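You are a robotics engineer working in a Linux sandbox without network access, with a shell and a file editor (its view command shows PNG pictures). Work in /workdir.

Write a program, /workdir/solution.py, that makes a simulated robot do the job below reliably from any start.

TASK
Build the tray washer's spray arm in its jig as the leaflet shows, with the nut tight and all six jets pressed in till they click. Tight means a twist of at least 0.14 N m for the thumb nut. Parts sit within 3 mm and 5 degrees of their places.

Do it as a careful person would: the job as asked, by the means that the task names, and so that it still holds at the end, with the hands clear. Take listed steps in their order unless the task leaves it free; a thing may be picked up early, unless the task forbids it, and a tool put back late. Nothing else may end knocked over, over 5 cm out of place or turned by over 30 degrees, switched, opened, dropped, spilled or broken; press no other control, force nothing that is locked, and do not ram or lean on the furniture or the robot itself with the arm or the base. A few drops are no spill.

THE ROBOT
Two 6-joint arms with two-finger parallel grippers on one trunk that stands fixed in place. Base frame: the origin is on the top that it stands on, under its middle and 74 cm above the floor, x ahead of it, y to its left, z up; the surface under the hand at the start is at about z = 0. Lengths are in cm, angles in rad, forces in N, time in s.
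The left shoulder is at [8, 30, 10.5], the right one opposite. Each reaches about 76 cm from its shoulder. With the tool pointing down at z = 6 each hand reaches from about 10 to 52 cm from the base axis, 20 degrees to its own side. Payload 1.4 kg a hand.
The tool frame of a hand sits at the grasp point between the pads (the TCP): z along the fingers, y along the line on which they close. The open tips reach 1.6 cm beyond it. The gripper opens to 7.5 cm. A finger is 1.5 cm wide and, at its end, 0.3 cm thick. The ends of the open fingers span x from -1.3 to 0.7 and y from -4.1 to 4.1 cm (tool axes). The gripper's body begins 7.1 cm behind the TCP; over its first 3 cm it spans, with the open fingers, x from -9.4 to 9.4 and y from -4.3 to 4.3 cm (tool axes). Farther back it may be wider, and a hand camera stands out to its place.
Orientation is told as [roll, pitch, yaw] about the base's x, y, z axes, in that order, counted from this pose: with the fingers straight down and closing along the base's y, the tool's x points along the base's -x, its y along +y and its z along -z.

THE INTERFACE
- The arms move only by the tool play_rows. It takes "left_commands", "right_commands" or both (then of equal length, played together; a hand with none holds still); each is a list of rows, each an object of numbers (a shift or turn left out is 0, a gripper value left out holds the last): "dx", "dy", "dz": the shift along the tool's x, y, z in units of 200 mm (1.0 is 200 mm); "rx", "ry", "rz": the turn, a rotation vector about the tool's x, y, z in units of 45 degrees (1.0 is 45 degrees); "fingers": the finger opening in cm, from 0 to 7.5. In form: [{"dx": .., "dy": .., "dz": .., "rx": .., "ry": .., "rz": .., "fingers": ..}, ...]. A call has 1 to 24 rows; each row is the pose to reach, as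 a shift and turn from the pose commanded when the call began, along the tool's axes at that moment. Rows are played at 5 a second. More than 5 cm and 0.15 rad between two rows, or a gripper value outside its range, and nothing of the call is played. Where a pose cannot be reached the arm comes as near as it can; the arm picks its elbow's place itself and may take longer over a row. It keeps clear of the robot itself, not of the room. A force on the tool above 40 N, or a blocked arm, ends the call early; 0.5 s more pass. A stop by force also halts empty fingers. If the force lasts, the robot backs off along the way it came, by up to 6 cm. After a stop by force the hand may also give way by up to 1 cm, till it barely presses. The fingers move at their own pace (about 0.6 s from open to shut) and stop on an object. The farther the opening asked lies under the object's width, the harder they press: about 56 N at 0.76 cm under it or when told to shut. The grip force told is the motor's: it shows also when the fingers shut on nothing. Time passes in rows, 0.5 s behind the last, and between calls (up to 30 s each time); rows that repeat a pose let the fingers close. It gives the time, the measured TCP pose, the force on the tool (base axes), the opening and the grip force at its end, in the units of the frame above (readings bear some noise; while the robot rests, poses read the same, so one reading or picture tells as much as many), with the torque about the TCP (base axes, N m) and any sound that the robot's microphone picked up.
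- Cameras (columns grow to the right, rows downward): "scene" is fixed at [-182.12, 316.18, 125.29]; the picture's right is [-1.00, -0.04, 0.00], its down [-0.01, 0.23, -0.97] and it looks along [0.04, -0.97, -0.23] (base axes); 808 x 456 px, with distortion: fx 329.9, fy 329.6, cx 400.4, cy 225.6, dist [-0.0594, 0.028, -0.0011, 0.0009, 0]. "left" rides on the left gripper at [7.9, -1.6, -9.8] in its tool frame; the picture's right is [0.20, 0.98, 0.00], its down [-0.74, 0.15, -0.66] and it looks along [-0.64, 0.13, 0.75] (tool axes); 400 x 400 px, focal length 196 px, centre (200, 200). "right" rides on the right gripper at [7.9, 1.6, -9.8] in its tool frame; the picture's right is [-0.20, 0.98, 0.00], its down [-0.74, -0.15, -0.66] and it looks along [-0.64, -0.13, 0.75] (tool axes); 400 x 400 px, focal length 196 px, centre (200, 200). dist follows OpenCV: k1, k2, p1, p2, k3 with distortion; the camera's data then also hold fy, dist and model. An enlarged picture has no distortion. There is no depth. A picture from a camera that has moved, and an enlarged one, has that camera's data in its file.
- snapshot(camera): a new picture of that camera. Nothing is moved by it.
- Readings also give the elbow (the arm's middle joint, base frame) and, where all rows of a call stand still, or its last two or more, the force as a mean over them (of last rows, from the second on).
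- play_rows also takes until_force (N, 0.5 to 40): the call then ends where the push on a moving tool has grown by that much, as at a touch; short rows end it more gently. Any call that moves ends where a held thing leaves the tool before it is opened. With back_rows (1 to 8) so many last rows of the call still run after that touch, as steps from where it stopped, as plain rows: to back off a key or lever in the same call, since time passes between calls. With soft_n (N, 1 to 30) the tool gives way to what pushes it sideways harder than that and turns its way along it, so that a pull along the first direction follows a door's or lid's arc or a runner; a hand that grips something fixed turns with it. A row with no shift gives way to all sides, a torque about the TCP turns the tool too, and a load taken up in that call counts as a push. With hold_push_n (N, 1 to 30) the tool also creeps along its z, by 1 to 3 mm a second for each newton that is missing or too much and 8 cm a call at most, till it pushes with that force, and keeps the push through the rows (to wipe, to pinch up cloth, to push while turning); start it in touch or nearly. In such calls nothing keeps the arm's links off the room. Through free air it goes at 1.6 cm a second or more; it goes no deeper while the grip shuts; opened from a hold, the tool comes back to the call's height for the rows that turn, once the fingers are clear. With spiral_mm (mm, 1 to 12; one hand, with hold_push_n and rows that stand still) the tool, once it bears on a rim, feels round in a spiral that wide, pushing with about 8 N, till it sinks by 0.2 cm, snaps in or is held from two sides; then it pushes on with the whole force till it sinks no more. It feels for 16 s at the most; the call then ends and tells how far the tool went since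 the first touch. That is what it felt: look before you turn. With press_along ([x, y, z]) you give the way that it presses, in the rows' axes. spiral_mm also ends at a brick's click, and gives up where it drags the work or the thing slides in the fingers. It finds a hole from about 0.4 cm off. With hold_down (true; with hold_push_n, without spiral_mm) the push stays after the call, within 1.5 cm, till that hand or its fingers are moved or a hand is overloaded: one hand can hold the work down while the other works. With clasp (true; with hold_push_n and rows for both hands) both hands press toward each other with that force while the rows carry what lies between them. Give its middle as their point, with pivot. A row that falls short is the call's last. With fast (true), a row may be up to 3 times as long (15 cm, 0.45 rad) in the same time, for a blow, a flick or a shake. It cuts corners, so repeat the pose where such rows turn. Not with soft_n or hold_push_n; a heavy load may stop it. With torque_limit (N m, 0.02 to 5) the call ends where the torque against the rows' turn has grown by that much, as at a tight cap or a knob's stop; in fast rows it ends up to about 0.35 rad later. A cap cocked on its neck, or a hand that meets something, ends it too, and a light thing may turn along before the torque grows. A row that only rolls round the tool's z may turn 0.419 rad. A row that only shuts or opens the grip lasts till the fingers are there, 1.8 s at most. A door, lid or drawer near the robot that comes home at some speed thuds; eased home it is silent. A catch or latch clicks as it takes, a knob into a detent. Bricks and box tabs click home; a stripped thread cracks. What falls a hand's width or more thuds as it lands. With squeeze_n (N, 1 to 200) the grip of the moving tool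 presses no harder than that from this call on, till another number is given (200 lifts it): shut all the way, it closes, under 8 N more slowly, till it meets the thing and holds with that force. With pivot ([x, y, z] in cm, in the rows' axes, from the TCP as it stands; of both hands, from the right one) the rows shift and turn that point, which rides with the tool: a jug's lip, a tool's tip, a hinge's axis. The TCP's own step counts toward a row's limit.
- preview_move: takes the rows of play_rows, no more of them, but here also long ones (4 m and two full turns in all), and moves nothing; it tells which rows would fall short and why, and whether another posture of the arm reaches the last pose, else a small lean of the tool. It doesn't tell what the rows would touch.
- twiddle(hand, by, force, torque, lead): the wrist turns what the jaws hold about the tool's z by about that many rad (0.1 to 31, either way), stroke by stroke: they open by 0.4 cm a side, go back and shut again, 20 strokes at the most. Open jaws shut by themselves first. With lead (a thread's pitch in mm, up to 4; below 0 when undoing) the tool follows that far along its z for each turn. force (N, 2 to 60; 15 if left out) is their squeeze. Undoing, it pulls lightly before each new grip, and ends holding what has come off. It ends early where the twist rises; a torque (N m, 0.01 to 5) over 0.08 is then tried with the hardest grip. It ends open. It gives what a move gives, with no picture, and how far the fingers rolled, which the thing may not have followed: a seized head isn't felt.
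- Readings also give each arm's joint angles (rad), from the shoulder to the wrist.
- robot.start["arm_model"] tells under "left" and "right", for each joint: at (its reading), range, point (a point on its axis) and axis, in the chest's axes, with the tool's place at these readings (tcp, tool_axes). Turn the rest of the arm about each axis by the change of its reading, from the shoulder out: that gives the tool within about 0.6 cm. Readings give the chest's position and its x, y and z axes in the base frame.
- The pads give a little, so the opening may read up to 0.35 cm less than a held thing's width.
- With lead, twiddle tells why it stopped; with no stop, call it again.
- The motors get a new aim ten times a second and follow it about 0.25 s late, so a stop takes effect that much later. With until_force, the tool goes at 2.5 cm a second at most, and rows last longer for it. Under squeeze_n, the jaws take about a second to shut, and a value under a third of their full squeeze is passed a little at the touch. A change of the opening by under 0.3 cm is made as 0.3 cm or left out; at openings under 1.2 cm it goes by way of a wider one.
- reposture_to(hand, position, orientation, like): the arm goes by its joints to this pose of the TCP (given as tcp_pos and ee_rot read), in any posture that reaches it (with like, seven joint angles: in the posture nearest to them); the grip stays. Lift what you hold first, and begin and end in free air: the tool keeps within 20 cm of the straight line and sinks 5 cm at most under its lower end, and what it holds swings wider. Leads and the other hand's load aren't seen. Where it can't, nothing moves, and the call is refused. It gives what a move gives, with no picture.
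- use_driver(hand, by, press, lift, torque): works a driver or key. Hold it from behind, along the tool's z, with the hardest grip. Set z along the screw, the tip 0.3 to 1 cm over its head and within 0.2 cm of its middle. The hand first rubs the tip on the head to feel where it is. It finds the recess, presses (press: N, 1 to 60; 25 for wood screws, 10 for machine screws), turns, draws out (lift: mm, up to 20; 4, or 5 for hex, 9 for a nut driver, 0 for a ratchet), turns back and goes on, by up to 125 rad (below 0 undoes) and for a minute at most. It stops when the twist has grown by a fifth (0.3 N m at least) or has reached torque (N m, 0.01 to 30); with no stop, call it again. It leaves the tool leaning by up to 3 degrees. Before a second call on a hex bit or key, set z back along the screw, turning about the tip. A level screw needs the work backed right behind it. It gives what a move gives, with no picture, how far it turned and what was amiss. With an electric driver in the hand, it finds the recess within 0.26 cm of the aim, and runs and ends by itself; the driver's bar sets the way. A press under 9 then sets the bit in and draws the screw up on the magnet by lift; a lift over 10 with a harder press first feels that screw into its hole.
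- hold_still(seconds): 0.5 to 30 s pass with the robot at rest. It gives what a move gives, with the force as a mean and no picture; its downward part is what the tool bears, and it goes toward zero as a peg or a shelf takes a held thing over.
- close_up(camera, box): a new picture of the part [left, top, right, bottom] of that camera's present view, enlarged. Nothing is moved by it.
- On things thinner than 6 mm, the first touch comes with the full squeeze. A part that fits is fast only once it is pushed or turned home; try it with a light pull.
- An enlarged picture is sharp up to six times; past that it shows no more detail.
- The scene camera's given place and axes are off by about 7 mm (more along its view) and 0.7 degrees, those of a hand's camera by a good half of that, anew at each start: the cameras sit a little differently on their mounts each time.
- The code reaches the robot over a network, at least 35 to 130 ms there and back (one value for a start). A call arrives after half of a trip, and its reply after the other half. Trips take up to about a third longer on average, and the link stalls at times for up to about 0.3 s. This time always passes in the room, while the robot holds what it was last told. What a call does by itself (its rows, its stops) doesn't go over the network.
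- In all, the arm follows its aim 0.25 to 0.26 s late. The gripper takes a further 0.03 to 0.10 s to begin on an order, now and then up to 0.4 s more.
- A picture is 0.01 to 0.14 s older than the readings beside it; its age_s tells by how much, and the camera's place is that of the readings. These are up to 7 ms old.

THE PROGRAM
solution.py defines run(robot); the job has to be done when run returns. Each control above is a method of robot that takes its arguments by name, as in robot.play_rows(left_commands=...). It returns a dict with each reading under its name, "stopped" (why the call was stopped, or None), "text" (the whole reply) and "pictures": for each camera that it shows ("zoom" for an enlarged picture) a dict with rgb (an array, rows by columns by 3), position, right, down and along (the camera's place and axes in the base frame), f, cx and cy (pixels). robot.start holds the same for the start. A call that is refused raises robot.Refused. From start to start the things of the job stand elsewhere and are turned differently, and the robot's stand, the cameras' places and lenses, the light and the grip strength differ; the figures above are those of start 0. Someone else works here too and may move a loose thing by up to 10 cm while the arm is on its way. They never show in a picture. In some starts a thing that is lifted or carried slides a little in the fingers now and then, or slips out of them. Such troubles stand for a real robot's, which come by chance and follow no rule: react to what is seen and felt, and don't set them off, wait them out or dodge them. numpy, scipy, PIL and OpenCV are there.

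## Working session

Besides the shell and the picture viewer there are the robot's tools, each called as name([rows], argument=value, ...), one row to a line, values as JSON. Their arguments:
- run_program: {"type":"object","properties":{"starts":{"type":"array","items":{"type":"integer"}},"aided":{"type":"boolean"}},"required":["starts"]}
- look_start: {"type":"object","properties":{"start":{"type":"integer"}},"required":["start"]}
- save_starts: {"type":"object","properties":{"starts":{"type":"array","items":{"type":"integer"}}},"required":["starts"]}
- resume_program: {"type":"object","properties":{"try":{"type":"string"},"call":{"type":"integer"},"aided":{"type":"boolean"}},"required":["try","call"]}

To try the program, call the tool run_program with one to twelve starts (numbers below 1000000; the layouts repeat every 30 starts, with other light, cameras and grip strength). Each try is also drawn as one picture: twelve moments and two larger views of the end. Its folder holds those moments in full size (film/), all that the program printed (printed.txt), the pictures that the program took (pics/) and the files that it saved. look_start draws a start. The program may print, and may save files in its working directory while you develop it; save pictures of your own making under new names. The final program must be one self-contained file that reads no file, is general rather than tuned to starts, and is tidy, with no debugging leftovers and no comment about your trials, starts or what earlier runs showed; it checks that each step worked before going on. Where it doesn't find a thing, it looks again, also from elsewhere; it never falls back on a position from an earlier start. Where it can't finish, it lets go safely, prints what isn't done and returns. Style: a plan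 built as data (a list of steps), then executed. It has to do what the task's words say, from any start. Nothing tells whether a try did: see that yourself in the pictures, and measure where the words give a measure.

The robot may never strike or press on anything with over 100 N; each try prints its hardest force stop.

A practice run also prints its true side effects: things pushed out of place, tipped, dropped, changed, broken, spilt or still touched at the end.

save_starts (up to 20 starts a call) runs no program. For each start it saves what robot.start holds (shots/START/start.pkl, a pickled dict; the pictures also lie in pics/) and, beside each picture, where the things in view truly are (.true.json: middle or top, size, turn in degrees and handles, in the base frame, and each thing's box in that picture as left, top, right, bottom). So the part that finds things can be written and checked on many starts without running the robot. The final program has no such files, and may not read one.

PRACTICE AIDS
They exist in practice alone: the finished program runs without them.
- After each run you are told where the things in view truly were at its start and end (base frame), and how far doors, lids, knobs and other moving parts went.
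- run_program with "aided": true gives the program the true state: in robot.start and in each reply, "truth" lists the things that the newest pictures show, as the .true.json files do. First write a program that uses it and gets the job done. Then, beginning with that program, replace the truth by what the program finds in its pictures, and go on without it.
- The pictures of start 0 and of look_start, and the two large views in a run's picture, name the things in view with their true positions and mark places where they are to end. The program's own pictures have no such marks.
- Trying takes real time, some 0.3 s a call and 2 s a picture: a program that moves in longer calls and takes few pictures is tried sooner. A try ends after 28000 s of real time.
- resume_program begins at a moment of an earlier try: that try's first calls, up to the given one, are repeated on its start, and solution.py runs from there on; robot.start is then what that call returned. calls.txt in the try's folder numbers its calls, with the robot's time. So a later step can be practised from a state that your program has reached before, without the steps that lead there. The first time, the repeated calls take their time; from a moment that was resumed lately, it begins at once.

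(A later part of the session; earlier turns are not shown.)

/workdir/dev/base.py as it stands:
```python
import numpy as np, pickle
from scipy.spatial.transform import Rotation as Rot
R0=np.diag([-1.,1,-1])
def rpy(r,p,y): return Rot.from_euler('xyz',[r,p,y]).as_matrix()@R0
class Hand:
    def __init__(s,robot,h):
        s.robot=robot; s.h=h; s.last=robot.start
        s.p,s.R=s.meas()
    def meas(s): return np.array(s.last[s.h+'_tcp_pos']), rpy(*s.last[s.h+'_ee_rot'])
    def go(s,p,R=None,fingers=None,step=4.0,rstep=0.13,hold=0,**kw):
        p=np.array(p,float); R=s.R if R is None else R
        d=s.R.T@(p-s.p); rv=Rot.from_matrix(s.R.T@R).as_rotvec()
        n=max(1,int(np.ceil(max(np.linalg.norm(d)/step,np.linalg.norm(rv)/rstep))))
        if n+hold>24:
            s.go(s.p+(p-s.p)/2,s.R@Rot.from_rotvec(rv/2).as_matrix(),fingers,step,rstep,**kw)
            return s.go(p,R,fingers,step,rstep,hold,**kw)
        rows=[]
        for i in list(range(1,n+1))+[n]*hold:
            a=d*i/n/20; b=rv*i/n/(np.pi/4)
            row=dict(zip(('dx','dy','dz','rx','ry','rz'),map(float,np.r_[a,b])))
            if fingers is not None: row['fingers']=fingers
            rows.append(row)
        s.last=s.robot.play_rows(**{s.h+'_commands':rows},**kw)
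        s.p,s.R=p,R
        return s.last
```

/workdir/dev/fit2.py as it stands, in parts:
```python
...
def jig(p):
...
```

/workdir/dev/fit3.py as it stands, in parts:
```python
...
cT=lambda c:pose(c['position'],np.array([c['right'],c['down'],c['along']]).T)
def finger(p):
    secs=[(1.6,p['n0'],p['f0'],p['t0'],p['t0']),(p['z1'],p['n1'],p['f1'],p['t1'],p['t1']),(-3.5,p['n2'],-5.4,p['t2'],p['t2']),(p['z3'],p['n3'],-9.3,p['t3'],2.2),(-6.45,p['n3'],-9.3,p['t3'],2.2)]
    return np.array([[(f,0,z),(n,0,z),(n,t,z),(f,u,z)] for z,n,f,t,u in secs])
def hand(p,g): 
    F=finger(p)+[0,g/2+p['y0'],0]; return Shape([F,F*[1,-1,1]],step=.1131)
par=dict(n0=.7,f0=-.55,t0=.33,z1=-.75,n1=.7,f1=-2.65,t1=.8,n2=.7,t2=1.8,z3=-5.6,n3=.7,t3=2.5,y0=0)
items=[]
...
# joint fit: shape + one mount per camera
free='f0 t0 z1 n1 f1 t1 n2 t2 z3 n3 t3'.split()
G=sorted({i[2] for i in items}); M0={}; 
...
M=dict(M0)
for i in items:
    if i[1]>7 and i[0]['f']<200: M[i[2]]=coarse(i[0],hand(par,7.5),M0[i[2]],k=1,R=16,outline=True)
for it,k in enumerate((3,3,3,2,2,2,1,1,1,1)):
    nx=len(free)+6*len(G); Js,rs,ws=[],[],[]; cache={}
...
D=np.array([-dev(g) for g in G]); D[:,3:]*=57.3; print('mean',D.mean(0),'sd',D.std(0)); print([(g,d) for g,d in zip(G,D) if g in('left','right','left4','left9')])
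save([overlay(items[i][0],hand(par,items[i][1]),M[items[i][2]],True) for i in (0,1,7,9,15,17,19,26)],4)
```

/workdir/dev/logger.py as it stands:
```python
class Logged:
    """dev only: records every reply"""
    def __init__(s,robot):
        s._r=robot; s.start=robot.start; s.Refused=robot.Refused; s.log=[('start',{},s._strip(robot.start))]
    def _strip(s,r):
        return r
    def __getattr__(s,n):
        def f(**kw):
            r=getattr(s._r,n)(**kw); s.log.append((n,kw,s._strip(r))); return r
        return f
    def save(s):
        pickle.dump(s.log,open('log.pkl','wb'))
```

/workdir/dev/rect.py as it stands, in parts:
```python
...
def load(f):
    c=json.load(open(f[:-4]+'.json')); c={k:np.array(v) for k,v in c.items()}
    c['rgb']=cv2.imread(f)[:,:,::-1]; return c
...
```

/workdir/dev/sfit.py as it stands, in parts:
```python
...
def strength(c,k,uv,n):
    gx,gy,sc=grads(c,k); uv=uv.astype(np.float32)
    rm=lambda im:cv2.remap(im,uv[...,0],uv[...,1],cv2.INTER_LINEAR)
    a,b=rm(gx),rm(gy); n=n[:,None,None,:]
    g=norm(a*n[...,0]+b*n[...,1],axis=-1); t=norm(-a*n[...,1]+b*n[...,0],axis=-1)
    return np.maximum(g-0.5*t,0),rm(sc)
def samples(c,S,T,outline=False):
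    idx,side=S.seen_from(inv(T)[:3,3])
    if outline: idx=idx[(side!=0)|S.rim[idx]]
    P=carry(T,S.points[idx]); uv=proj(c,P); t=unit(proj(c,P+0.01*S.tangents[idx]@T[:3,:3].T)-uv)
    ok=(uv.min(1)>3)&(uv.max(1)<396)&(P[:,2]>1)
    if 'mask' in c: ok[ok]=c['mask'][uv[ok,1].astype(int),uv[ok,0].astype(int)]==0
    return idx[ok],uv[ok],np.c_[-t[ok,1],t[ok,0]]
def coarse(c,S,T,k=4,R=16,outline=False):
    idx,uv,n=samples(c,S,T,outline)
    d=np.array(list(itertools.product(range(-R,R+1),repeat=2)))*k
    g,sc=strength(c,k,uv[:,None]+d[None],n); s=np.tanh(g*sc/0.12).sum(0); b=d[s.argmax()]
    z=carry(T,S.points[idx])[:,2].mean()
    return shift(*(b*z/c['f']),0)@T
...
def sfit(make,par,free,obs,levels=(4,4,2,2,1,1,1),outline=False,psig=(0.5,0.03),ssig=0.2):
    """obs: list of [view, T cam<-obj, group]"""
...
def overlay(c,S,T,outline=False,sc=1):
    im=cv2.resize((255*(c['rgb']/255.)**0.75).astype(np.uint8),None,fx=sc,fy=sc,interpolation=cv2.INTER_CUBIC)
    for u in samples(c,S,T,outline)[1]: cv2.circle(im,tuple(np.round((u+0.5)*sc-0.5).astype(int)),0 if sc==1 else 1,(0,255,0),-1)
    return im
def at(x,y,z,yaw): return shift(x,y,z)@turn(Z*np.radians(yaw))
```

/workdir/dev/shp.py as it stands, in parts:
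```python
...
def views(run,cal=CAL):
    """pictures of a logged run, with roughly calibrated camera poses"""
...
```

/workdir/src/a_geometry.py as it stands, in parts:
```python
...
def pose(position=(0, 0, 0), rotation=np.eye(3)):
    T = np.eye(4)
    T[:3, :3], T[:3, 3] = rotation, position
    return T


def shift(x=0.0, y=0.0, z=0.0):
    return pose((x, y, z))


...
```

View /tmp/m.png

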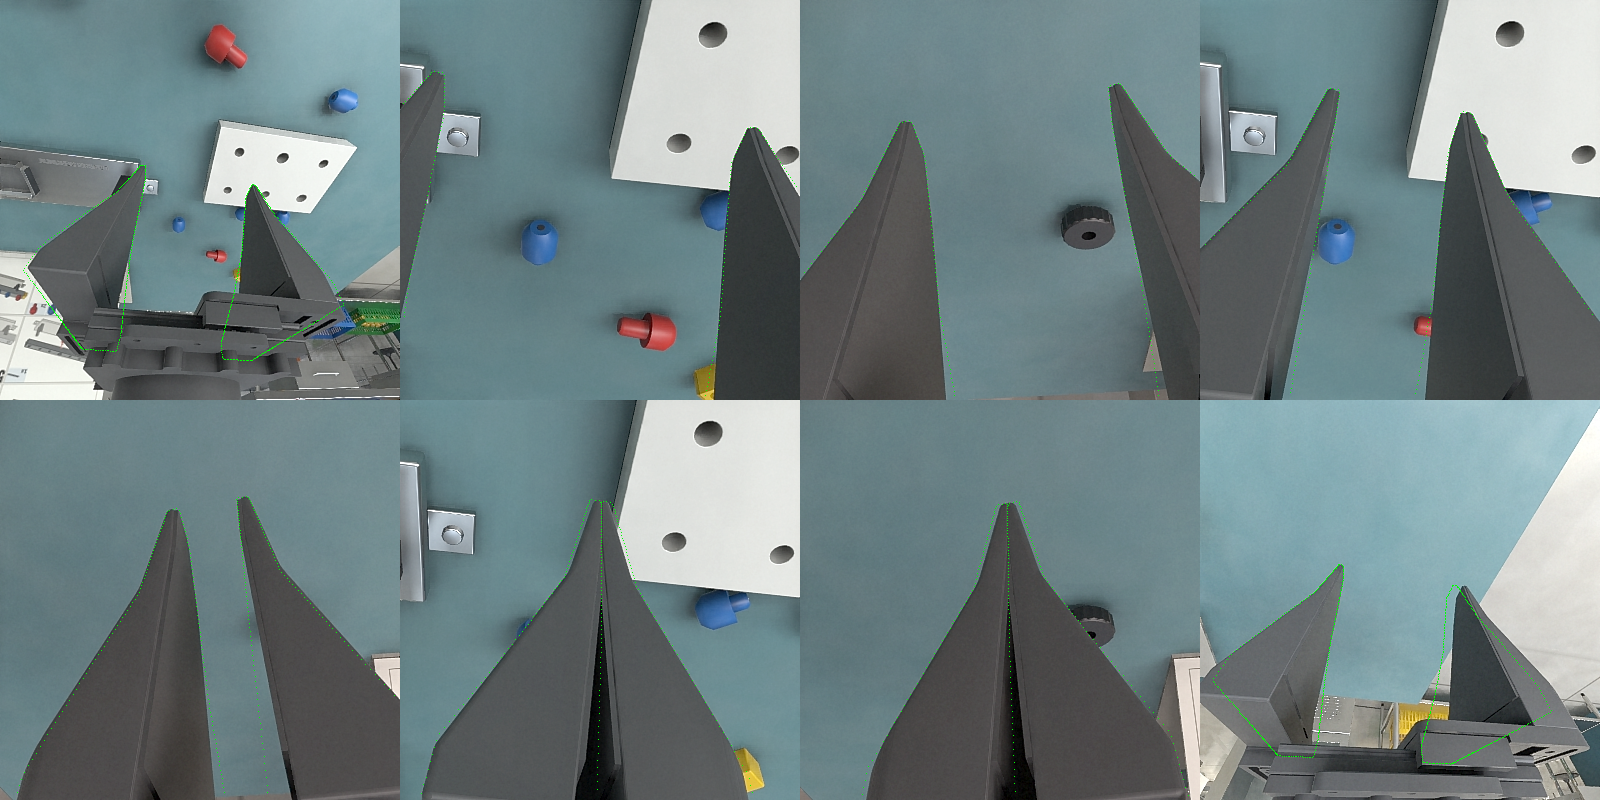

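```bash
cd /workdir; python3 - <<'EOF'
s=open('dev/fit3.py').read()
a=s.index('def finger'); b=s.index('def hand')
s=s[:a]+'''def finger(p):
    secs=[(1.6,p['n0'],p['f0'],0,0,p['t0'],p['t0']),(p['z1'],p['n1'],p['f1'],p['i1'],p['j1'],p['t1'],p['t1']),(-3.5,p['n2'],p['f2'],p['i2'],p['j2'],p['t2'],p['t2']),(p['z3'],p['n3'],-9.3,p['i3'],p['j3'],p['t3'],2.3),(-6.45,p['n3'],-9.3,p['i3'],p['j3'],p['t3'],2.3)]
    return np.array([[(f,j,z),(n,i,z),(n,t,z),(f,u,z)] for z,n,f,i,j,t,u in secs])
'''+s[b:]
s=s.replace("par=dict(n0=.7,f0=-.55,t0=.33,z1=-.75,n1=.7,f1=-2.65,t1=.8,n2=.7,t2=1.8,z3=-5.6,n3=.7,t3=2.5,y0=0)","par=dict(n0=.7,f0=-.55,t0=.28,z1=-1.2,n1=.75,f1=-3.0,t1=.7,n2=.8,f2=-5.4,t2=1.5,z3=-5.5,n3=.8,t3=2.3,y0=0,i1=.02,j1=.03,i2=.1,j2=.12,i3=.2,j3=.25)")
s=s.replace("free='f0 t0 z1 n1 f1 t1 n2 t2 z3 n3 t3'.split()","free='f0 t0 z1 n1 f1 t1 n2 f2 t2 z3 n3 t3 i1 j1 i2 j2 i3 j3 y0'.split()")
s=s.replace("M[i[2]]=coarse(i[0],hand(par,7.5),M0[i[2]],k=1,R=16,outline=True)","""
        S=hand(par,7.5); best=[]
        for dz in (-1.5,-1,-.5,0,.5,1,1.5):
            T=coarse(i[0],S,shift(z=dz)@M0[i[2]],k=2,R=10,outline=True); idx,uv,n=samples(i[0],S,T,True); g,sc=strength(i[0],2,uv[:,None],n); best.append((np.tanh(g*sc/.12).mean(),dz,T))
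        M[i[2]]=max(best)[2]""".replace("\n","\n",1)).replace("i[0]['f']<200: \n","i[0]['f']<200:\n")
s=s.replace("(3,3,3,2,2,2,1,1,1,1)","(2,2,2,2,2,2,1,1,1,1,1,1)").replace("(0,1,7,9,15,17,19,26)],4)","(1,15,17,26)],4)")
open('dev/fit3.py','w').write(s)
EOF
python3 dev/fit3.py | tail -3
```

```text
0.1453853215374486 {'n0': 0.7, 'f0': -0.518, 't0': 0.285, 'z1': -1.125, 'n1': 0.71, 'f1': -2.831, 't1': 0.766, 'n2': 0.751, 'f2': -4.969, 't2': 1.728, 'z3': -5.442, 'n3': 0.876, 't3': 2.399, 'y0': 0.003, 'i1': 0.042, 'j1': 0.069, 'i2': 0.096, 'j2': 0.235, 'i3': 0.353, 'j3': 0.67}
mean [-0.015  0.076  0.277  0.003  0.028  0.014] sd [0.401 0.219 0.429 0.273 0.155 0.158]
[('left', array([ 0.356,  0.159,  0.044,  0.44 , -0.172,  0.159])), ('left4', array([-0.537, -0.058,  1.233,  0.123,  0.142,  0.259])), ('left9', array([-0.718,  0.192,  1.232, -0.094, -0.195,  0.021])), ('right', array([ 0.482, -0.053, -0.144, -0.006, -0.074,  0.089]))]
```

View /tmp/m.png

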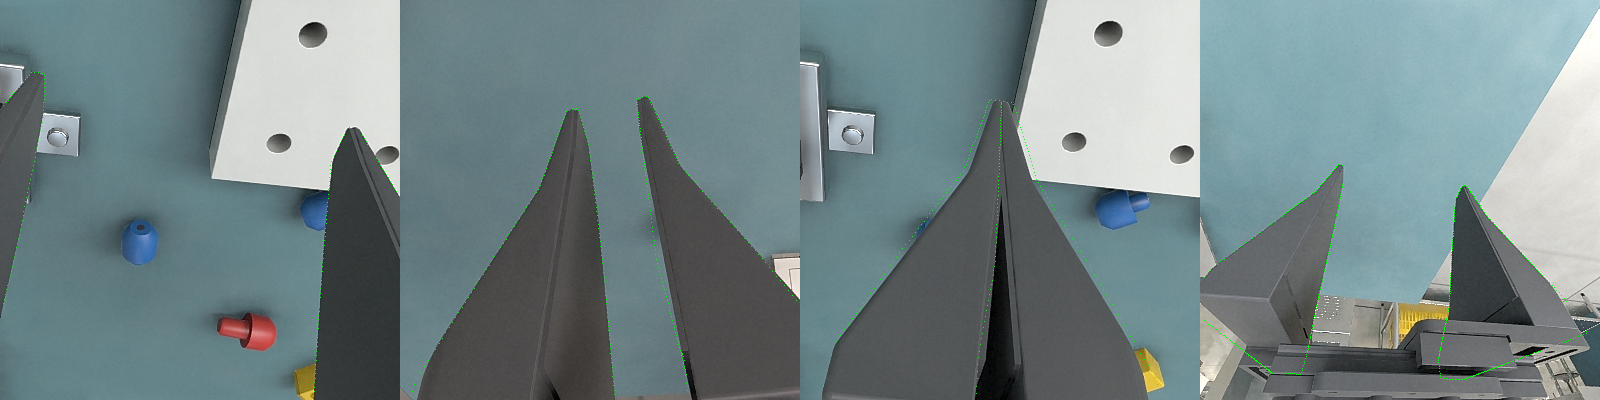

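```bash
cd /workdir
python3 - <<'EOF'
exec(open('/workdir/dev/shp.py').read())
for n in range(15):
    st=pickle.load(open(f'shots/{n}/start.pkl','rb')); o=[]
    for h in('left','right'):
        im=cv2.GaussianBlur(st['pictures'][h]['rgb'].astype(np.float32),(0,0),1)+6
        a=np.log(im[...,0]/im[...,1]); b=np.log(im[...,2]/im[...,1])
        m=(a[:170]<-0.12)&(b[:170]<0.35)
        g=np.zeros((400,400),bool); g[235:270,70:100]=1; g[240:280,275:300]=1; g[380:,150:230]=1
        o.append('tab a %s b %s G %s grip %.2f %.2f %3.0f'%(np.percentile(a[:170][m],[5,50,95]).round(2),np.percentile(b[:170][m],[5,50,95]).round(2),np.percentile(im[:170,:,1][m],[5,95]).round(),np.median(a[g]),np.median(b[g]),np.median(im[g][:,1])))
    print(n,' | '.join(o))
EOF
```

```text
0 tab a [-0.34 -0.31 -0.24] b [0.04 0.05 0.06] G [ 61. 139.] grip -0.03 0.01  68 | tab a [-0.28 -0.25 -0.22] b [0.03 0.04 0.05] G [108. 127.] grip 0.05 -0.02  51
1 tab a [-0.28 -0.25 -0.2 ] b [-0.03 -0.02 -0.02] G [114. 157.] grip 0.02 -0.06  69 | tab a [-0.31 -0.28 -0.18] b [-0.03 -0.    0.01] G [ 66. 137.] grip -0.01 -0.04  56
2 tab a [-0.28 -0.24 -0.18] b [-0.03 -0.01 -0.  ] G [ 67. 136.] grip 0.03 -0.05  58 | tab a [-0.3  -0.27 -0.22] b [-0.02 -0.    0.01] G [ 82. 102.] grip -0.03 -0.04  39
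3 tab a [-0.29 -0.22 -0.16] b [0.   0.02 0.03] G [ 73. 155.] grip -0.00 -0.01  47 | tab a [-0.34 -0.31 -0.24] b [-0.    0.01  0.02] G [ 95. 125.] grip -0.04 -0.05  44
4 tab a [-0.33 -0.3  -0.24] b [0.04 0.06 0.07] G [148. 187.] grip -0.04 0.03  85 | tab a [-0.31 -0.28 -0.22] b [0.   0.02 0.04] G [ 83. 127.] grip 0.00 -0.01  55
5 tab a [-0.33 -0.3  -0.24] b [0.04 0.06 0.07] G [ 78. 141.] grip -0.03 0.04  60 | tab a [-0.3  -0.27 -0.23] b [0.02 0.04 0.05] G [107. 140.] grip 0.01 0.00  53
6 tab a [-0.31 -0.27 -0.23] b [-0.02 -0.01 -0.01] G [ 69. 123.] grip -0.01 -0.05  50 | tab a [-0.29 -0.26 -0.21] b [-0.02 -0.01 -0.  ] G [ 55. 103.] grip 0.01 -0.05  46
7 tab a [-0.26 -0.22 -0.17] b [-0.    0.01  0.02] G [101. 159.] grip 0.05 -0.03  72 | tab a [-0.29 -0.26 -0.23] b [0.03 0.04 0.06] G [106. 135.] grip 0.03 0.00  57
8 tab a [-0.28 -0.24 -0.17] b [0.   0.02 0.03] G [ 89. 160.] grip 0.02 -0.01  70 | tab a [-0.3  -0.27 -0.23] b [-0.03 -0.02 -0.01] G [120. 144.] grip 0.01 -0.06  52
9 tab a [-0.27 -0.23 -0.18] b [-0.01  0.01  0.02] G [ 68. 112.] grip 0.04 -0.03  47 | tab a [-0.28 -0.25 -0.22] b [0.02 0.03 0.04] G [105. 127.] grip 0.04 -0.02  51
10 tab a [-0.3  -0.26 -0.22] b [0.04 0.05 0.06] G [114. 159.] grip 0.00 0.02  67 | tab a [-0.36 -0.32 -0.27] b [0.07 0.09 0.1 ] G [ 89. 127.] grip -0.04 0.05  53
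11 tab a [-0.27 -0.2  -0.13] b [-0.02 -0.01 -0.  ] G [ 81. 167.] grip 0.02 -0.05  48 | tab a [-0.3  -0.25 -0.18] b [-0.03 -0.01 -0.  ] G [ 96. 125.] grip 0.03 -0.06  50
12 tab a [-0.29 -0.26 -0.21] b [0.02 0.03 0.04] G [60. 99.] grip 0.02 -0.01  34 | tab a [-0.32 -0.29 -0.25] b [0.02 0.03 0.04] G [101. 137.] grip -0.02 -0.01  59
13 tab a [-0.32 -0.29 -0.23] b [0.03 0.04 0.05] G [ 64. 149.] grip -0.02 0.01  61 | tab a [-0.24 -0.21 -0.17] b [-0.03 -0.02 -0.01] G [ 83. 116.] grip 0.08 -0.06  50
14 tab a [-0.31 -0.27 -0.21] b [-0.01  0.    0.01] G [ 83. 167.] grip 0.01 -0.03  66 | tab a [-0.3  -0.27 -0.22] b [-0.02 -0.01  0.  ] G [ 93. 134.] grip 0.01 -0.05  54
```

```bash
cd /workdir; cat dev/base.py dev/logger.py > solution.py; cat >> solution.py <<'EOF'
np.set_printoptions(precision=2,suppress=True,linewidth=200)
def run(robot):
    robot=Logged(robot)
    L=Hand(robot,'left'); R=Hand(robot,'right')
    try:
        p=np.array([31,17,10.]); R1=rpy(0,0,-0.6)
        L.go([31,17,12],R1,fingers=7.5)
        for ax in range(6):
            for s in (1,-1):
                if ax<3: L.go(p+s*2*np.eye(3)[ax],R1)
                else: L.go(p,Rot.from_rotvec(s*0.12*np.eye(3)[ax-3]).as_matrix()@R1)
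                L.go(p,R1,hold=4)
                robot.close_up(camera='left',box=[100,20,280,200])
        # press on the table
        p=np.array([22,21,5.]); R1=rpy(0,0,-0.3)
        L.go([22,21,10],R1,fingers=0); L.go(p,hold=3)
        for z in (3,2.5,2,1.5,1,0.5,0,-0.5,-1,-1.5,-1,0,1,2,3):
            r=L.go([22,21,z],hold=3); print(z,r['left_tcp_pos'],r['left_ee_rot'],r['left_force'],r['stopped'])
            robot.snapshot(camera='left')
        L.go([22,21,10])
    finally:
        robot.save()
EOF
```

```text
(no output)
```

run_program(starts=[0,60], aided=true)

```text
start 0: the program ran to its end; ended at 54 s after 70 calls; force stops 0; side effects: none; picture: runs/010_start0/film.png
truly, at the start (base frame, cm): spray tube middle [11.8, 1.8, 1.3], turned 87.0 degrees; end stopper middle [51.2, 44.3, 1.0], turned 132.0 degrees; end stopper middle [38.3, -16.0, 1.0], turned 174.0 degrees; thumb nut middle [44.9, -27.0, 0.8], turned 40.0 degrees; blue jet middle [38.9, 29.6, 1.0], turned -179.0 degrees; blue jet middle [35.2, 45.2, 1.0], turned -163.0 degrees; blue jet middle [34.9, 39.1, 1.0], turned -56.0 degrees; red jet middle [45.9, 37.0, 1.1], turned -100.0 degrees; jet holder middle [27.5, 40.0, 1.2], turned -90.0 degrees; leaflet middle [59.7, -0.3, 13.3], turned -91.0 degrees
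truly, at the end (base frame, cm): spray tube middle [11.8, 1.8, 1.3], turned 87.0 degrees; end stopper middle [51.2, 44.3, 1.0], turned 132.0 degrees; end stopper middle [38.3, -16.0, 1.0], turned 174.0 degrees; thumb nut middle [44.9, -27.0, 0.8], turned 40.0 degrees; blue jet middle [38.9, 29.6, 1.0], turned -179.0 degrees; blue jet middle [34.9, 39.1, 1.0], turned -56.0 degrees; red jet middle [16.6, 31.7, 1.1], turned 68.0 degrees; red jet middle [45.9, 37.0, 1.1], turned -100.0 degrees; jet holder middle [27.5, 40.0, 1.2], turned -90.0 degrees; leaflet middle [59.7, -0.3, 13.3], turned -91.0 degrees
3 [22.13, 20.95, 3.18] [0.0, -0.007, -0.3] [-0.7, 0.8, 1.1] None
2.5 [22.07, 20.98, 2.61] [0.0, -0.003, -0.301] [0.5, 0.1, 1.1] None
2 [22.11, 20.98, 2.14] [0.0, -0.003, -0.301] [0.1, 0.9, 0.7] None
1.5 [22.1, 20.96, 1.67] [0.0, -0.005, -0.301] [-0.5, -0.1, 1.3] None
1 [22.11, 20.93, 1.64] [0.0, -0.007, -0.3] [0.9, -0.3, 5.6] None
0.5 [22.1, 20.93, 1.59] [0.0, -0.007, -0.3] [0.2, -0.8, 11.6] None
0 [22.1, 20.95, 1.56] [0.0, -0.007, -0.3] [0.3, -1.2, 16.8] None
-0.5 [22.12, 20.94, 1.53] [0.0, -0.007, -0.3] [0.9, -0.3, 19.9] None
-1 [22.1, 20.92, 1.49] [0.0, -0.005, -0.3] [0.0, -0.6, 26.1] None
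-1.5 [21.86, 21.01, 1.24] [0.002, 0.007, -0.3] [-0.4, -1.0, 28.2] None
-1 [22.12, 20.92, 1.49] [0.0, -0.005, -0.3] [-0.6, 0.1, 25.9] None
0 [22.09, 20.89, 1.56] [0.0, -0.007, -0.302] [0.3, 0.3, 17.0] None
1 [22.11, 20.92, 1.65] [0.0, -0.007, -0.302] [-0.7, 0.4, 6.7] None
2 [21.82, 21.03, 1.77] [0.002, 0.005, -0.302] [0.9, 0.7, -1.0] None
3 [21.87, 21.06, 2.77] [0.002, 0.002, -0.3] [0.4, 0.0, -0.5] None

start 60: the program ran to its end; ended at 57 s after 70 calls; force stops 0; side effects: none; picture: runs/010_start60/film.png
truly, at the start (base frame, cm): spray tube middle [11.8, 1.8, 1.3], turned 87.0 degrees; end stopper middle [51.2, 44.3, 1.0], turned 132.0 degrees; end stopper middle [38.3, -16.0, 1.0], turned 174.0 degrees; thumb nut middle [44.9, -27.0, 0.8], turned 40.0 degrees; blue jet middle [38.9, 29.6, 1.0], turned -179.0 degrees; blue jet middle [35.2, 45.2, 1.0], turned -163.0 degrees; blue jet middle [34.9, 39.1, 1.0], turned -56.0 degrees; red jet middle [45.9, 37.0, 1.1], turned -100.0 degrees; jet holder middle [27.5, 40.0, 1.2], turned -90.0 degrees; leaflet middle [59.7, -0.3, 13.3], turned -91.0 degrees
truly, at the end (base frame, cm): spray tube middle [11.8, 1.8, 1.3], turned 87.0 degrees; end stopper middle [51.2, 44.3, 1.0], turned 132.0 degrees; end stopper middle [38.3, -16.0, 1.0], turned 174.0 degrees; thumb nut middle [44.9, -27.0, 0.8], turned 40.0 degrees; blue jet middle [38.9, 29.6, 1.0], turned -179.0 degrees; blue jet middle [34.9, 39.1, 1.0], turned -56.0 degrees; red jet middle [16.6, 31.7, 1.1], turned 68.0 degrees; red jet middle [45.9, 37.0, 1.1], turned -100.0 degrees; jet holder middle [27.5, 40.0, 1.2], turned -90.0 degrees; leaflet middle [59.7, -0.3, 13.3], turned -91.0 degrees
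3 [21.94, 20.89, 3.19] [0.0, -0.004, -0.304] [0.7, -1.2, -0.5] None
2.5 [21.92, 20.88, 2.67] [0.0, -0.005, -0.302] [0.0, 0.9, 0.9] None
2 [21.93, 20.89, 2.16] [0.0, -0.004, -0.302] [-0.3, -0.3, 0.2] None
1.5 [21.97, 20.91, 1.67] [0.0, -0.004, -0.302] [-0.4, -0.4, 0.7] None
1 [22.01, 20.87, 1.63] [0.0, -0.005, -0.302] [-0.1, -0.9, 5.4] None
0.5 [22.02, 20.87, 1.59] [0.0, -0.005, -0.302] [-0.4, -0.1, 10.8] None
0 [22.02, 20.86, 1.55] [0.0, -0.005, -0.302] [-1.6, -1.2, 16.6] None
-0.5 [22.02, 20.86, 1.52] [0.0, -0.005, -0.302] [0.2, -0.3, 20.3] None
-1 [22.0, 20.85, 1.51] [0.0, -0.005, -0.302] [-0.3, -0.7, 26.1] None
-1.5 [21.77, 20.99, 1.23] [0.004, 0.009, -0.302] [-0.6, -1.0, 28.6] None
-1 [22.02, 20.88, 1.48] [0.0, -0.005, -0.302] [-0.6, -1.5, 26.5] None
0 [22.01, 20.87, 1.57] [0.0, -0.005, -0.302] [0.6, -1.1, 16.0] None
1 [22.01, 20.87, 1.62] [-0.002, -0.005, -0.302] [0.1, 0.1, 6.7] None
2 [21.76, 21.04, 1.8] [0.002, 0.008, -0.302] [-0.3, -0.4, -2.3] None
3 [21.88, 21.04, 2.81] [0.0, 0.003, -0.302] [0.3, -0.5, -0.6] None
```

```bash
cd /workdir; cat > dev/back.py <<'EOF'
exec(open('/workdir/dev/fit2.py').read().split("if __name__")[0])
par=dict(L=30,W=7.96,H=1.2,pi=1.88,po=2.49,pl=1.87,pz0=1.81,pz=2.19,pt=2.14,x0=12.94,x1=14.13,ei=1.395,eo=2.1,rz=3.8,ez0=4.73,ez=5.37,et=1.8,tx=17.3,tw=1.18,tz=.39)
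S=jig(par); W=at(32.15,8.3,0,90); A=kin.load(0)['left']
import io,contextlib
for run in ('runs/010_start0','runs/010_start60'):
    V=views(run)[:12]; obs=[]
    for i,c in enumerate(V):
        T=coarse(c,S,inv(c['T'])@W,k=3,R=20); o=[[c,T,0]]
        for rep in range(3):
            with contextlib.redirect_stdout(io.StringIO()): sfit(jig,par,[],o,levels=(4,3,2,2,1,1),psig=(2,.1))
        obs.append(o[0])
    E=[]
    for c,T,_ in obs:
        l=c['last']; Tr=pose(l['left_tcp_pos'],kin.rpy(*l['left_ee_rot'])); M=inv(Tr)@c['read']
        Tt=W@inv(T)@inv(M); E.append(np.r_[10*(Tt[:3,3]-Tr[:3,3]),np.degrees(six(Tt@inv(Tr))[3:])])
    E=np.array(E); print(run,E.mean(0)); print((E-E.mean(0)).round(2))
save([overlay(c,S,T) for c,T,_ in obs[:2]],2)
EOF
python3 dev/back.py
```

```text
runs/010_start0 [-3.732  1.023  2.569  3.158 -0.265 -1.998]
[[ 0.06  0.74  0.02  0.02  0.12  0.13]
 [-0.21 -0.72  0.21 -0.01 -0.   -0.09]
 [ 0.55  0.8  -0.09 -0.05 -0.07  0.16]
 [-0.38 -0.71 -0.01 -0.02 -0.04 -0.12]
 [-0.37 -0.29 -0.01  0.   -0.01 -0.08]
 [-0.01 -0.58 -0.18 -0.05 -0.09 -0.06]
 [-0.19 -0.31  0.11  0.06 -0.01 -0.14]
 [ 0.37  0.63  0.01 -0.03  0.    0.14]
 [ 0.21  0.68 -0.05 -0.    0.08  0.1 ]
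 [-0.14 -0.58 -0.05  0.05 -0.08 -0.07]
 [ 0.39  0.82  0.    0.02  0.07  0.19]
 [-0.27 -0.47  0.05  0.01  0.03 -0.16]]
runs/010_start60 [-3.013  3.813 12.115  3.221 -0.512 -1.847]
[[ 0.13  0.43  0.11 -0.01  0.06  0.11]
 [-0.1  -0.65 -0.03 -0.06 -0.02 -0.09]
 [ 0.33  0.75  0.01 -0.03 -0.03  0.16]
 [-0.18 -0.46 -0.17 -0.04  0.   -0.12]
 [-0.5  -0.33  0.2  -0.03  0.06 -0.08]
 [ 0.03 -0.43 -0.27 -0.07  0.01 -0.08]
 [-0.46 -0.37  0.08  0.1  -0.07 -0.11]
 [ 0.16  0.63 -0.07 -0.01 -0.05  0.16]
 [ 0.35  0.63  0.01 -0.    0.08  0.11]
 [-0.19 -0.45  0.1   0.08 -0.07 -0.09]
 [ 0.68  0.78 -0.12  0.05  0.03  0.18]
 [-0.26 -0.54  0.18  0.02 -0.01 -0.13]]
```

View /tmp/m.png

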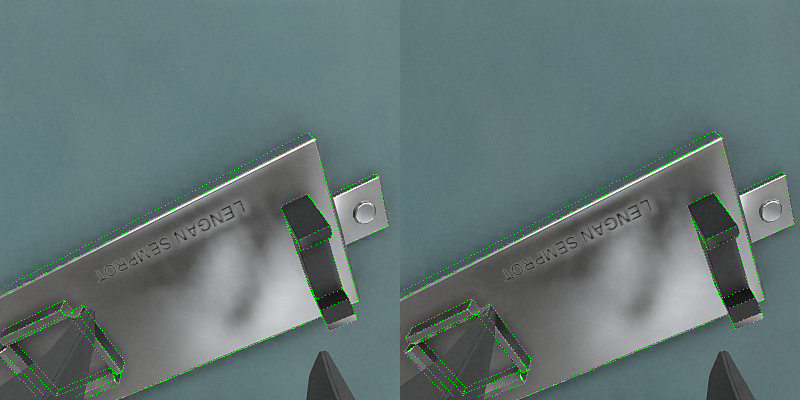

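```bash
cd /workdir
cat dev/base.py dev/logger.py > solution.py; cat >> solution.py <<'EOF'
def polar(h,r,az,z,pitch=0):
    s=1 if h=='left' else -1; az=-s*az
    return np.array([6+r*np.cos(az),30*s+r*np.sin(az),z]),rpy(0,pitch,az)
def run(robot):
    robot=Logged(robot)
    try:
      for H in (Hand(robot,'left'),Hand(robot,'right')):
        H.go(*polar(H.h,20,0,15),fingers=3,hold=2); robot.close_up(camera=H.h,box=[120,135,280,295])
        H.go(H.p,fingers=7.5,hold=3); robot.close_up(camera=H.h,box=[100,120,300,320])
        for r,az,z,p in [(20,-.3,15,0),(20,.3,15,0),(20,.85,15,0),(20,1.35,15,0),(26,1.1,22,-.4),(26,.55,22,-.4),(26,0,22,-.4),(26,-.55,22,-.4),(26,-1.1,22,-.4),(20,-1.4,15,0),(20,-.85,15,0)]:
            H.go(*polar(H.h,r,az,z,p),hold=1)
            robot.snapshot(camera=H.h)
    finally:
        robot.save()
EOF
```

```text
(no output)
```

run_program(starts=[0,1,2,3,4,5,6,7], aided=true)

```text
start 0: the program ran to its end; ended at 45 s after 52 calls; force stops 0; side effects: none; picture: runs/011_start0/film.png
truly, at the start (base frame, cm): spray tube middle [11.8, 1.8, 1.3], turned 87.0 degrees; end stopper middle [51.2, 44.3, 1.0], turned 132.0 degrees; end stopper middle [38.3, -16.0, 1.0], turned 174.0 degrees; thumb nut middle [44.9, -27.0, 0.8], turned 40.0 degrees; blue jet middle [38.9, 29.6, 1.0], turned -179.0 degrees; blue jet middle [35.2, 45.2, 1.0], turned -163.0 degrees; blue jet middle [34.9, 39.1, 1.0], turned -56.0 degrees; red jet middle [45.9, 37.0, 1.1], turned -100.0 degrees; jet holder middle [27.5, 40.0, 1.2], turned -90.0 degrees; leaflet middle [59.7, -0.3, 13.3], turned -91.0 degrees
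truly, at the end (base frame, cm): spray tube middle [11.8, 1.8, 1.3], turned 87.0 degrees; end stopper middle [51.2, 44.3, 1.0], turned 132.0 degrees; end stopper middle [38.3, -16.0, 1.0], turned 174.0 degrees; thumb nut middle [44.9, -27.0, 0.8], turned 40.0 degrees; blue jet middle [18.7, 44.3, 1.0], turned -99.0 degrees; blue jet middle [35.2, 45.2, 1.0], turned -163.0 degrees; blue jet middle [34.9, 39.1, 1.0], turned -56.0 degrees; red jet middle [16.6, 31.7, 1.1], turned 68.0 degrees; red jet middle [45.9, 37.0, 1.1], turned -100.0 degrees; jet holder middle [27.5, 40.0, 1.2], turned -90.0 degrees

start 1: the program ran to its end; ended at 50 s after 52 calls; force stops 0; side effects: none; picture: runs/011_start1/film.png
truly, at the start (base frame, cm): brass axle middle [26.3, -36.0, 3.4], turned 103.0 degrees; spray tube middle [36.2, -17.4, 1.3], turned 90.0 degrees; end stopper middle [33.8, -43.6, 1.0], turned -4.0 degrees; blue jet middle [39.7, 14.4, 1.0], turned 19.0 degrees; jet holder middle [22.5, 15.0, 1.2], turned -90.0 degrees; leaflet middle [55.9, -10.0, 13.3], turned -93.0 degrees
truly, at the end (base frame, cm): brass axle middle [26.3, -36.0, 3.4], turned 103.0 degrees; spray tube middle [36.2, -17.4, 1.3], turned 90.0 degrees; end stopper middle [33.8, -43.6, 1.0], turned -4.0 degrees; thumb nut middle [22.2, -59.4, 0.8], turned -93.0 degrees; jet holder middle [22.5, 15.0, 1.2], turned -90.0 degrees

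start 2: the program ran to its end; ended at 49 s after 52 calls; force stops 0; side effects: none; picture: runs/011_start2/film.png
truly, at the start (base frame, cm): bearing ring middle [36.5, -14.9, 0.6], turned 74.0 degrees; spray tube middle [24.4, 1.6, 1.3], turned -83.0 degrees; end stopper middle [35.3, -21.3, 1.0], turned -50.0 degrees; blue jet middle [31.8, 23.5, 1.0], turned -159.0 degrees; blue jet middle [36.3, 34.7, 1.0], turned 101.0 degrees; blue jet middle [37.9, 41.7, 1.0], turned 126.0 degrees; jet holder middle [27.5, 35.0, 1.2], turned -90.0 degrees; leaflet middle [55.2, 12.5, 13.3], turned -89.0 degrees
truly, at the end (base frame, cm): brass axle middle [24.1, -27.0, 3.4], turned 74.0 degrees; spray tube middle [24.4, 1.6, 1.3], turned -83.0 degrees; end stopper middle [35.3, -21.3, 1.0], turned -50.0 degrees; blue jet middle [36.3, 34.7, 1.0], turned 101.0 degrees; blue jet middle [37.9, 41.7, 1.0], turned 126.0 degrees; jet holder middle [27.5, 35.0, 1.2], turned -90.0 degrees

start 3: the program ran to its end; ended at 48 s after 52 calls; force stops 0; side effects: none; picture: runs/011_start3/film.png
truly, at the start (base frame, cm): spray tube middle [20.4, 23.7, 1.3], turned -149.0 degrees; end stopper middle [72.1, 27.6, 1.0], turned 78.0 degrees; blue jet middle [40.4, 42.7, 1.0], turned 30.0 degrees; blue jet middle [61.5, 33.4, 1.0], turned -97.0 degrees; blue jet middle [43.5, 20.6, 2.2], turned -99.0 degrees; blue jet middle [66.7, 23.4, 1.0], turned -4.0 degrees; red jet middle [42.9, 36.9, 1.1], turned 63.0 degrees; jet holder middle [54.8, 37.1, 1.2], turned -135.0 degrees; leaflet middle [60.1, -7.4, 13.3], turned -135.0 degrees
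truly, at the end (base frame, cm): spray tube middle [20.4, 23.7, 1.3], turned -149.0 degrees; blue jet middle [40.4, 42.7, 1.0], turned 30.0 degrees; red jet middle [42.9, 36.9, 1.1], turned 63.0 degrees; jet holder middle [54.8, 37.1, 1.2], turned -135.0 degrees

start 4: the program ran to its end; ended at 50 s after 52 calls; force stops 0; side effects: none; picture: runs/011_start4/film.png
truly, at the start (base frame, cm): brass axle middle [41.1, -35.1, 3.4], turned -12.0 degrees; bearing ring middle [23.3, -58.9, 0.6], turned -128.0 degrees; spray tube middle [18.9, -50.1, 1.3], turned -1.0 degrees; end stopper middle [42.7, 7.6, 1.0], turned -24.0 degrees; end stopper middle [42.3, -20.7, 1.0], turned 114.0 degrees; blue jet middle [15.2, -4.3, 1.0], turned 46.0 degrees; blue jet middle [26.5, -7.2, 1.0], turned 27.0 degrees; blue jet middle [38.6, -7.9, 1.0], turned 11.0 degrees; blue jet middle [26.0, 9.9, 1.0], turned 76.0 degrees; red jet middle [14.5, -12.5, 1.1], turned -74.0 degrees; red jet middle [23.9, 25.1, 1.1], turned 15.0 degrees; leaflet middle [61.1, -15.7, 13.3], turned -95.0 degrees; jet holder middle [19.7, 9.6, 1.2], turned -90.0 degrees
truly, at the end (base frame, cm): brass axle middle [41.1, -35.1, 3.4], turned -12.0 degrees; bearing ring middle [23.3, -58.9, 0.6], turned -128.0 degrees; spray tube middle [18.9, -50.1, 1.3], turned -1.0 degrees; end stopper middle [42.7, 7.6, 1.0], turned -24.0 degrees; end stopper middle [42.3, -20.7, 1.0], turned 114.0 degrees; thumb nut middle [37.0, -62.2, 0.8], turned -171.0 degrees; blue jet middle [15.2, -4.3, 1.0], turned 46.0 degrees; blue jet middle [26.5, -7.2, 1.0], turned 27.0 degrees; blue jet middle [38.6, -7.9, 1.0], turned 11.0 degrees; blue jet middle [26.0, 9.9, 1.0], turned 76.0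 degrees; red jet middle [14.5, -12.5, 1.1], turned -74.0 degrees; red jet middle [23.9, 25.1, 1.1], turned 15.0 degrees; jet holder middle [19.7, 9.6, 1.2], turned -90.0 degrees

start 5: the program ran to its end; ended at 48 s after 52 calls; force stops 0; side effects: none; picture: runs/011_start5/film.png
truly, at the start (base frame, cm): brass axle middle [37.3, -28.2, 3.4], turned 92.0 degrees; spray tube middle [20.9, -7.3, 1.3], turned -93.0 degrees; end stopper middle [41.4, -17.0, 1.0], turned 18.0 degrees; blue jet middle [45.0, 28.5, 1.0], turned 132.0 degrees; red jet middle [39.8, 27.3, 1.1], turned -110.0 degrees; jet holder middle [27.5, 25.0, 1.2], turned -90.0 degrees; leaflet middle [58.7, -6.5, 13.3], turned -99.0 degrees
truly, at the end (base frame, cm): brass axle middle [37.3, -28.2, 3.4], turned 92.0 degrees; spray tube middle [20.9, -7.3, 1.3], turned -93.0 degrees; end stopper middle [41.4, -17.0, 1.0], turned 18.0 degrees; jet holder middle [27.5, 25.0, 1.2], turned -90.0 degrees

start 6: the program ran to its end; ended at 45 s after 52 calls; force stops 0; side effects: none; picture: runs/011_start6/film.png
truly, at the start (base frame, cm): bearing ring middle [45.4, -44.2, 0.6], turned 113.0 degrees; spray tube middle [23.2, -22.8, 1.3], turned -71.0 degrees; end stopper middle [51.8, 29.1, 1.0], turned -17.0 degrees; thumb nut middle [41.4, -28.3, 0.8], turned 26.0 degrees; blue jet middle [34.1, -15.2, 2.1], turned -132.0 degrees; red jet middle [45.6, -8.5, 1.1], turned -79.0 degrees; red jet middle [37.7, 20.6, 1.1], turned 177.0 degrees; jet holder middle [27.5, 20.0, 1.2], turned -90.0 degrees; leaflet middle [61.2, -11.2, 13.3], turned -86.0 degrees
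truly, at the end (base frame, cm): brass axle middle [58.1, -44.6, 3.4], turned -33.0 degrees; bearing ring middle [45.4, -44.2, 0.6], turned 113.0 degrees; spray tube middle [23.2, -22.8, 1.3], turned -71.0 degrees; end stopper middle [24.8, -47.2, 1.0], turned 14.0 degrees; thumb nut middle [41.4, -28.3, 0.8], turned 26.0 degrees; jet holder middle [27.5, 20.0, 1.2], turned -90.0 degrees

start 7: the program ran to its end; ended at 48 s after 52 calls; force stops 0; side effects: none; picture: runs/011_start7/film.png
truly, at the start (base frame, cm): bearing ring middle [40.4, -42.9, 0.6], turned -9.0 degrees; spray tube middle [21.7, -8.4, 1.3], turned -90.0 degrees; end stopper middle [10.2, -0.2, 1.0], turned 110.0 degrees; end stopper middle [48.6, -35.5, 1.0], turned 52.0 degrees; thumb nut middle [12.8, -19.3, 0.8], turned -100.0 degrees; blue jet middle [35.0, 37.1, 1.0], turned -170.0 degrees; blue jet middle [43.1, -6.0, 1.0], turned -147.0 degrees; blue jet middle [46.5, 20.4, 1.0], turned 148.0 degrees; blue jet middle [40.0, 7.1, 1.0], turned 171.0 degrees; red jet middle [38.0, 24.2, 1.1], turned 135.0 degrees; red jet middle [53.7, 19.0, 1.1], turned -141.0 degrees; jet holder middle [27.5, 25.0, 1.2], turned -90.0 degrees; leaflet middle [53.9, -8.5, 13.3], turned -88.0 degrees
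truly, at the end (base frame, cm): brass axle middle [16.7, -40.4, 3.4], turned 91.0 degrees; bearing ring middle [40.4, -42.9, 0.6], turned -9.0 degrees; spray tube middle [21.7, -8.4, 1.3], turned -90.0 degrees; end stopper middle [10.2, -0.2, 1.0], turned 110.0 degrees; end stopper middle [48.6, -35.5, 1.0], turned 52.0 degrees; thumb nut middle [12.8, -19.3, 0.8], turned -100.0 degrees; blue jet middle [35.0, 37.1, 1.0], turned -170.0 degrees; blue jet middle [43.1, -6.0, 1.0], turned -147.0 degrees; blue jet middle [46.5, 20.4, 1.0], turned 148.0 degrees; blue jet middle [40.0, 7.1, 1.0], turned 171.0 degrees; red jet middle [38.0, 24.2, 1.1], turned 135.0 degrees; red jet middle [53.7, 19.0, 1.1], turned -141.0 degrees; jet holder middle [27.5, 25.0, 1.2], turned -90.0 degrees
```

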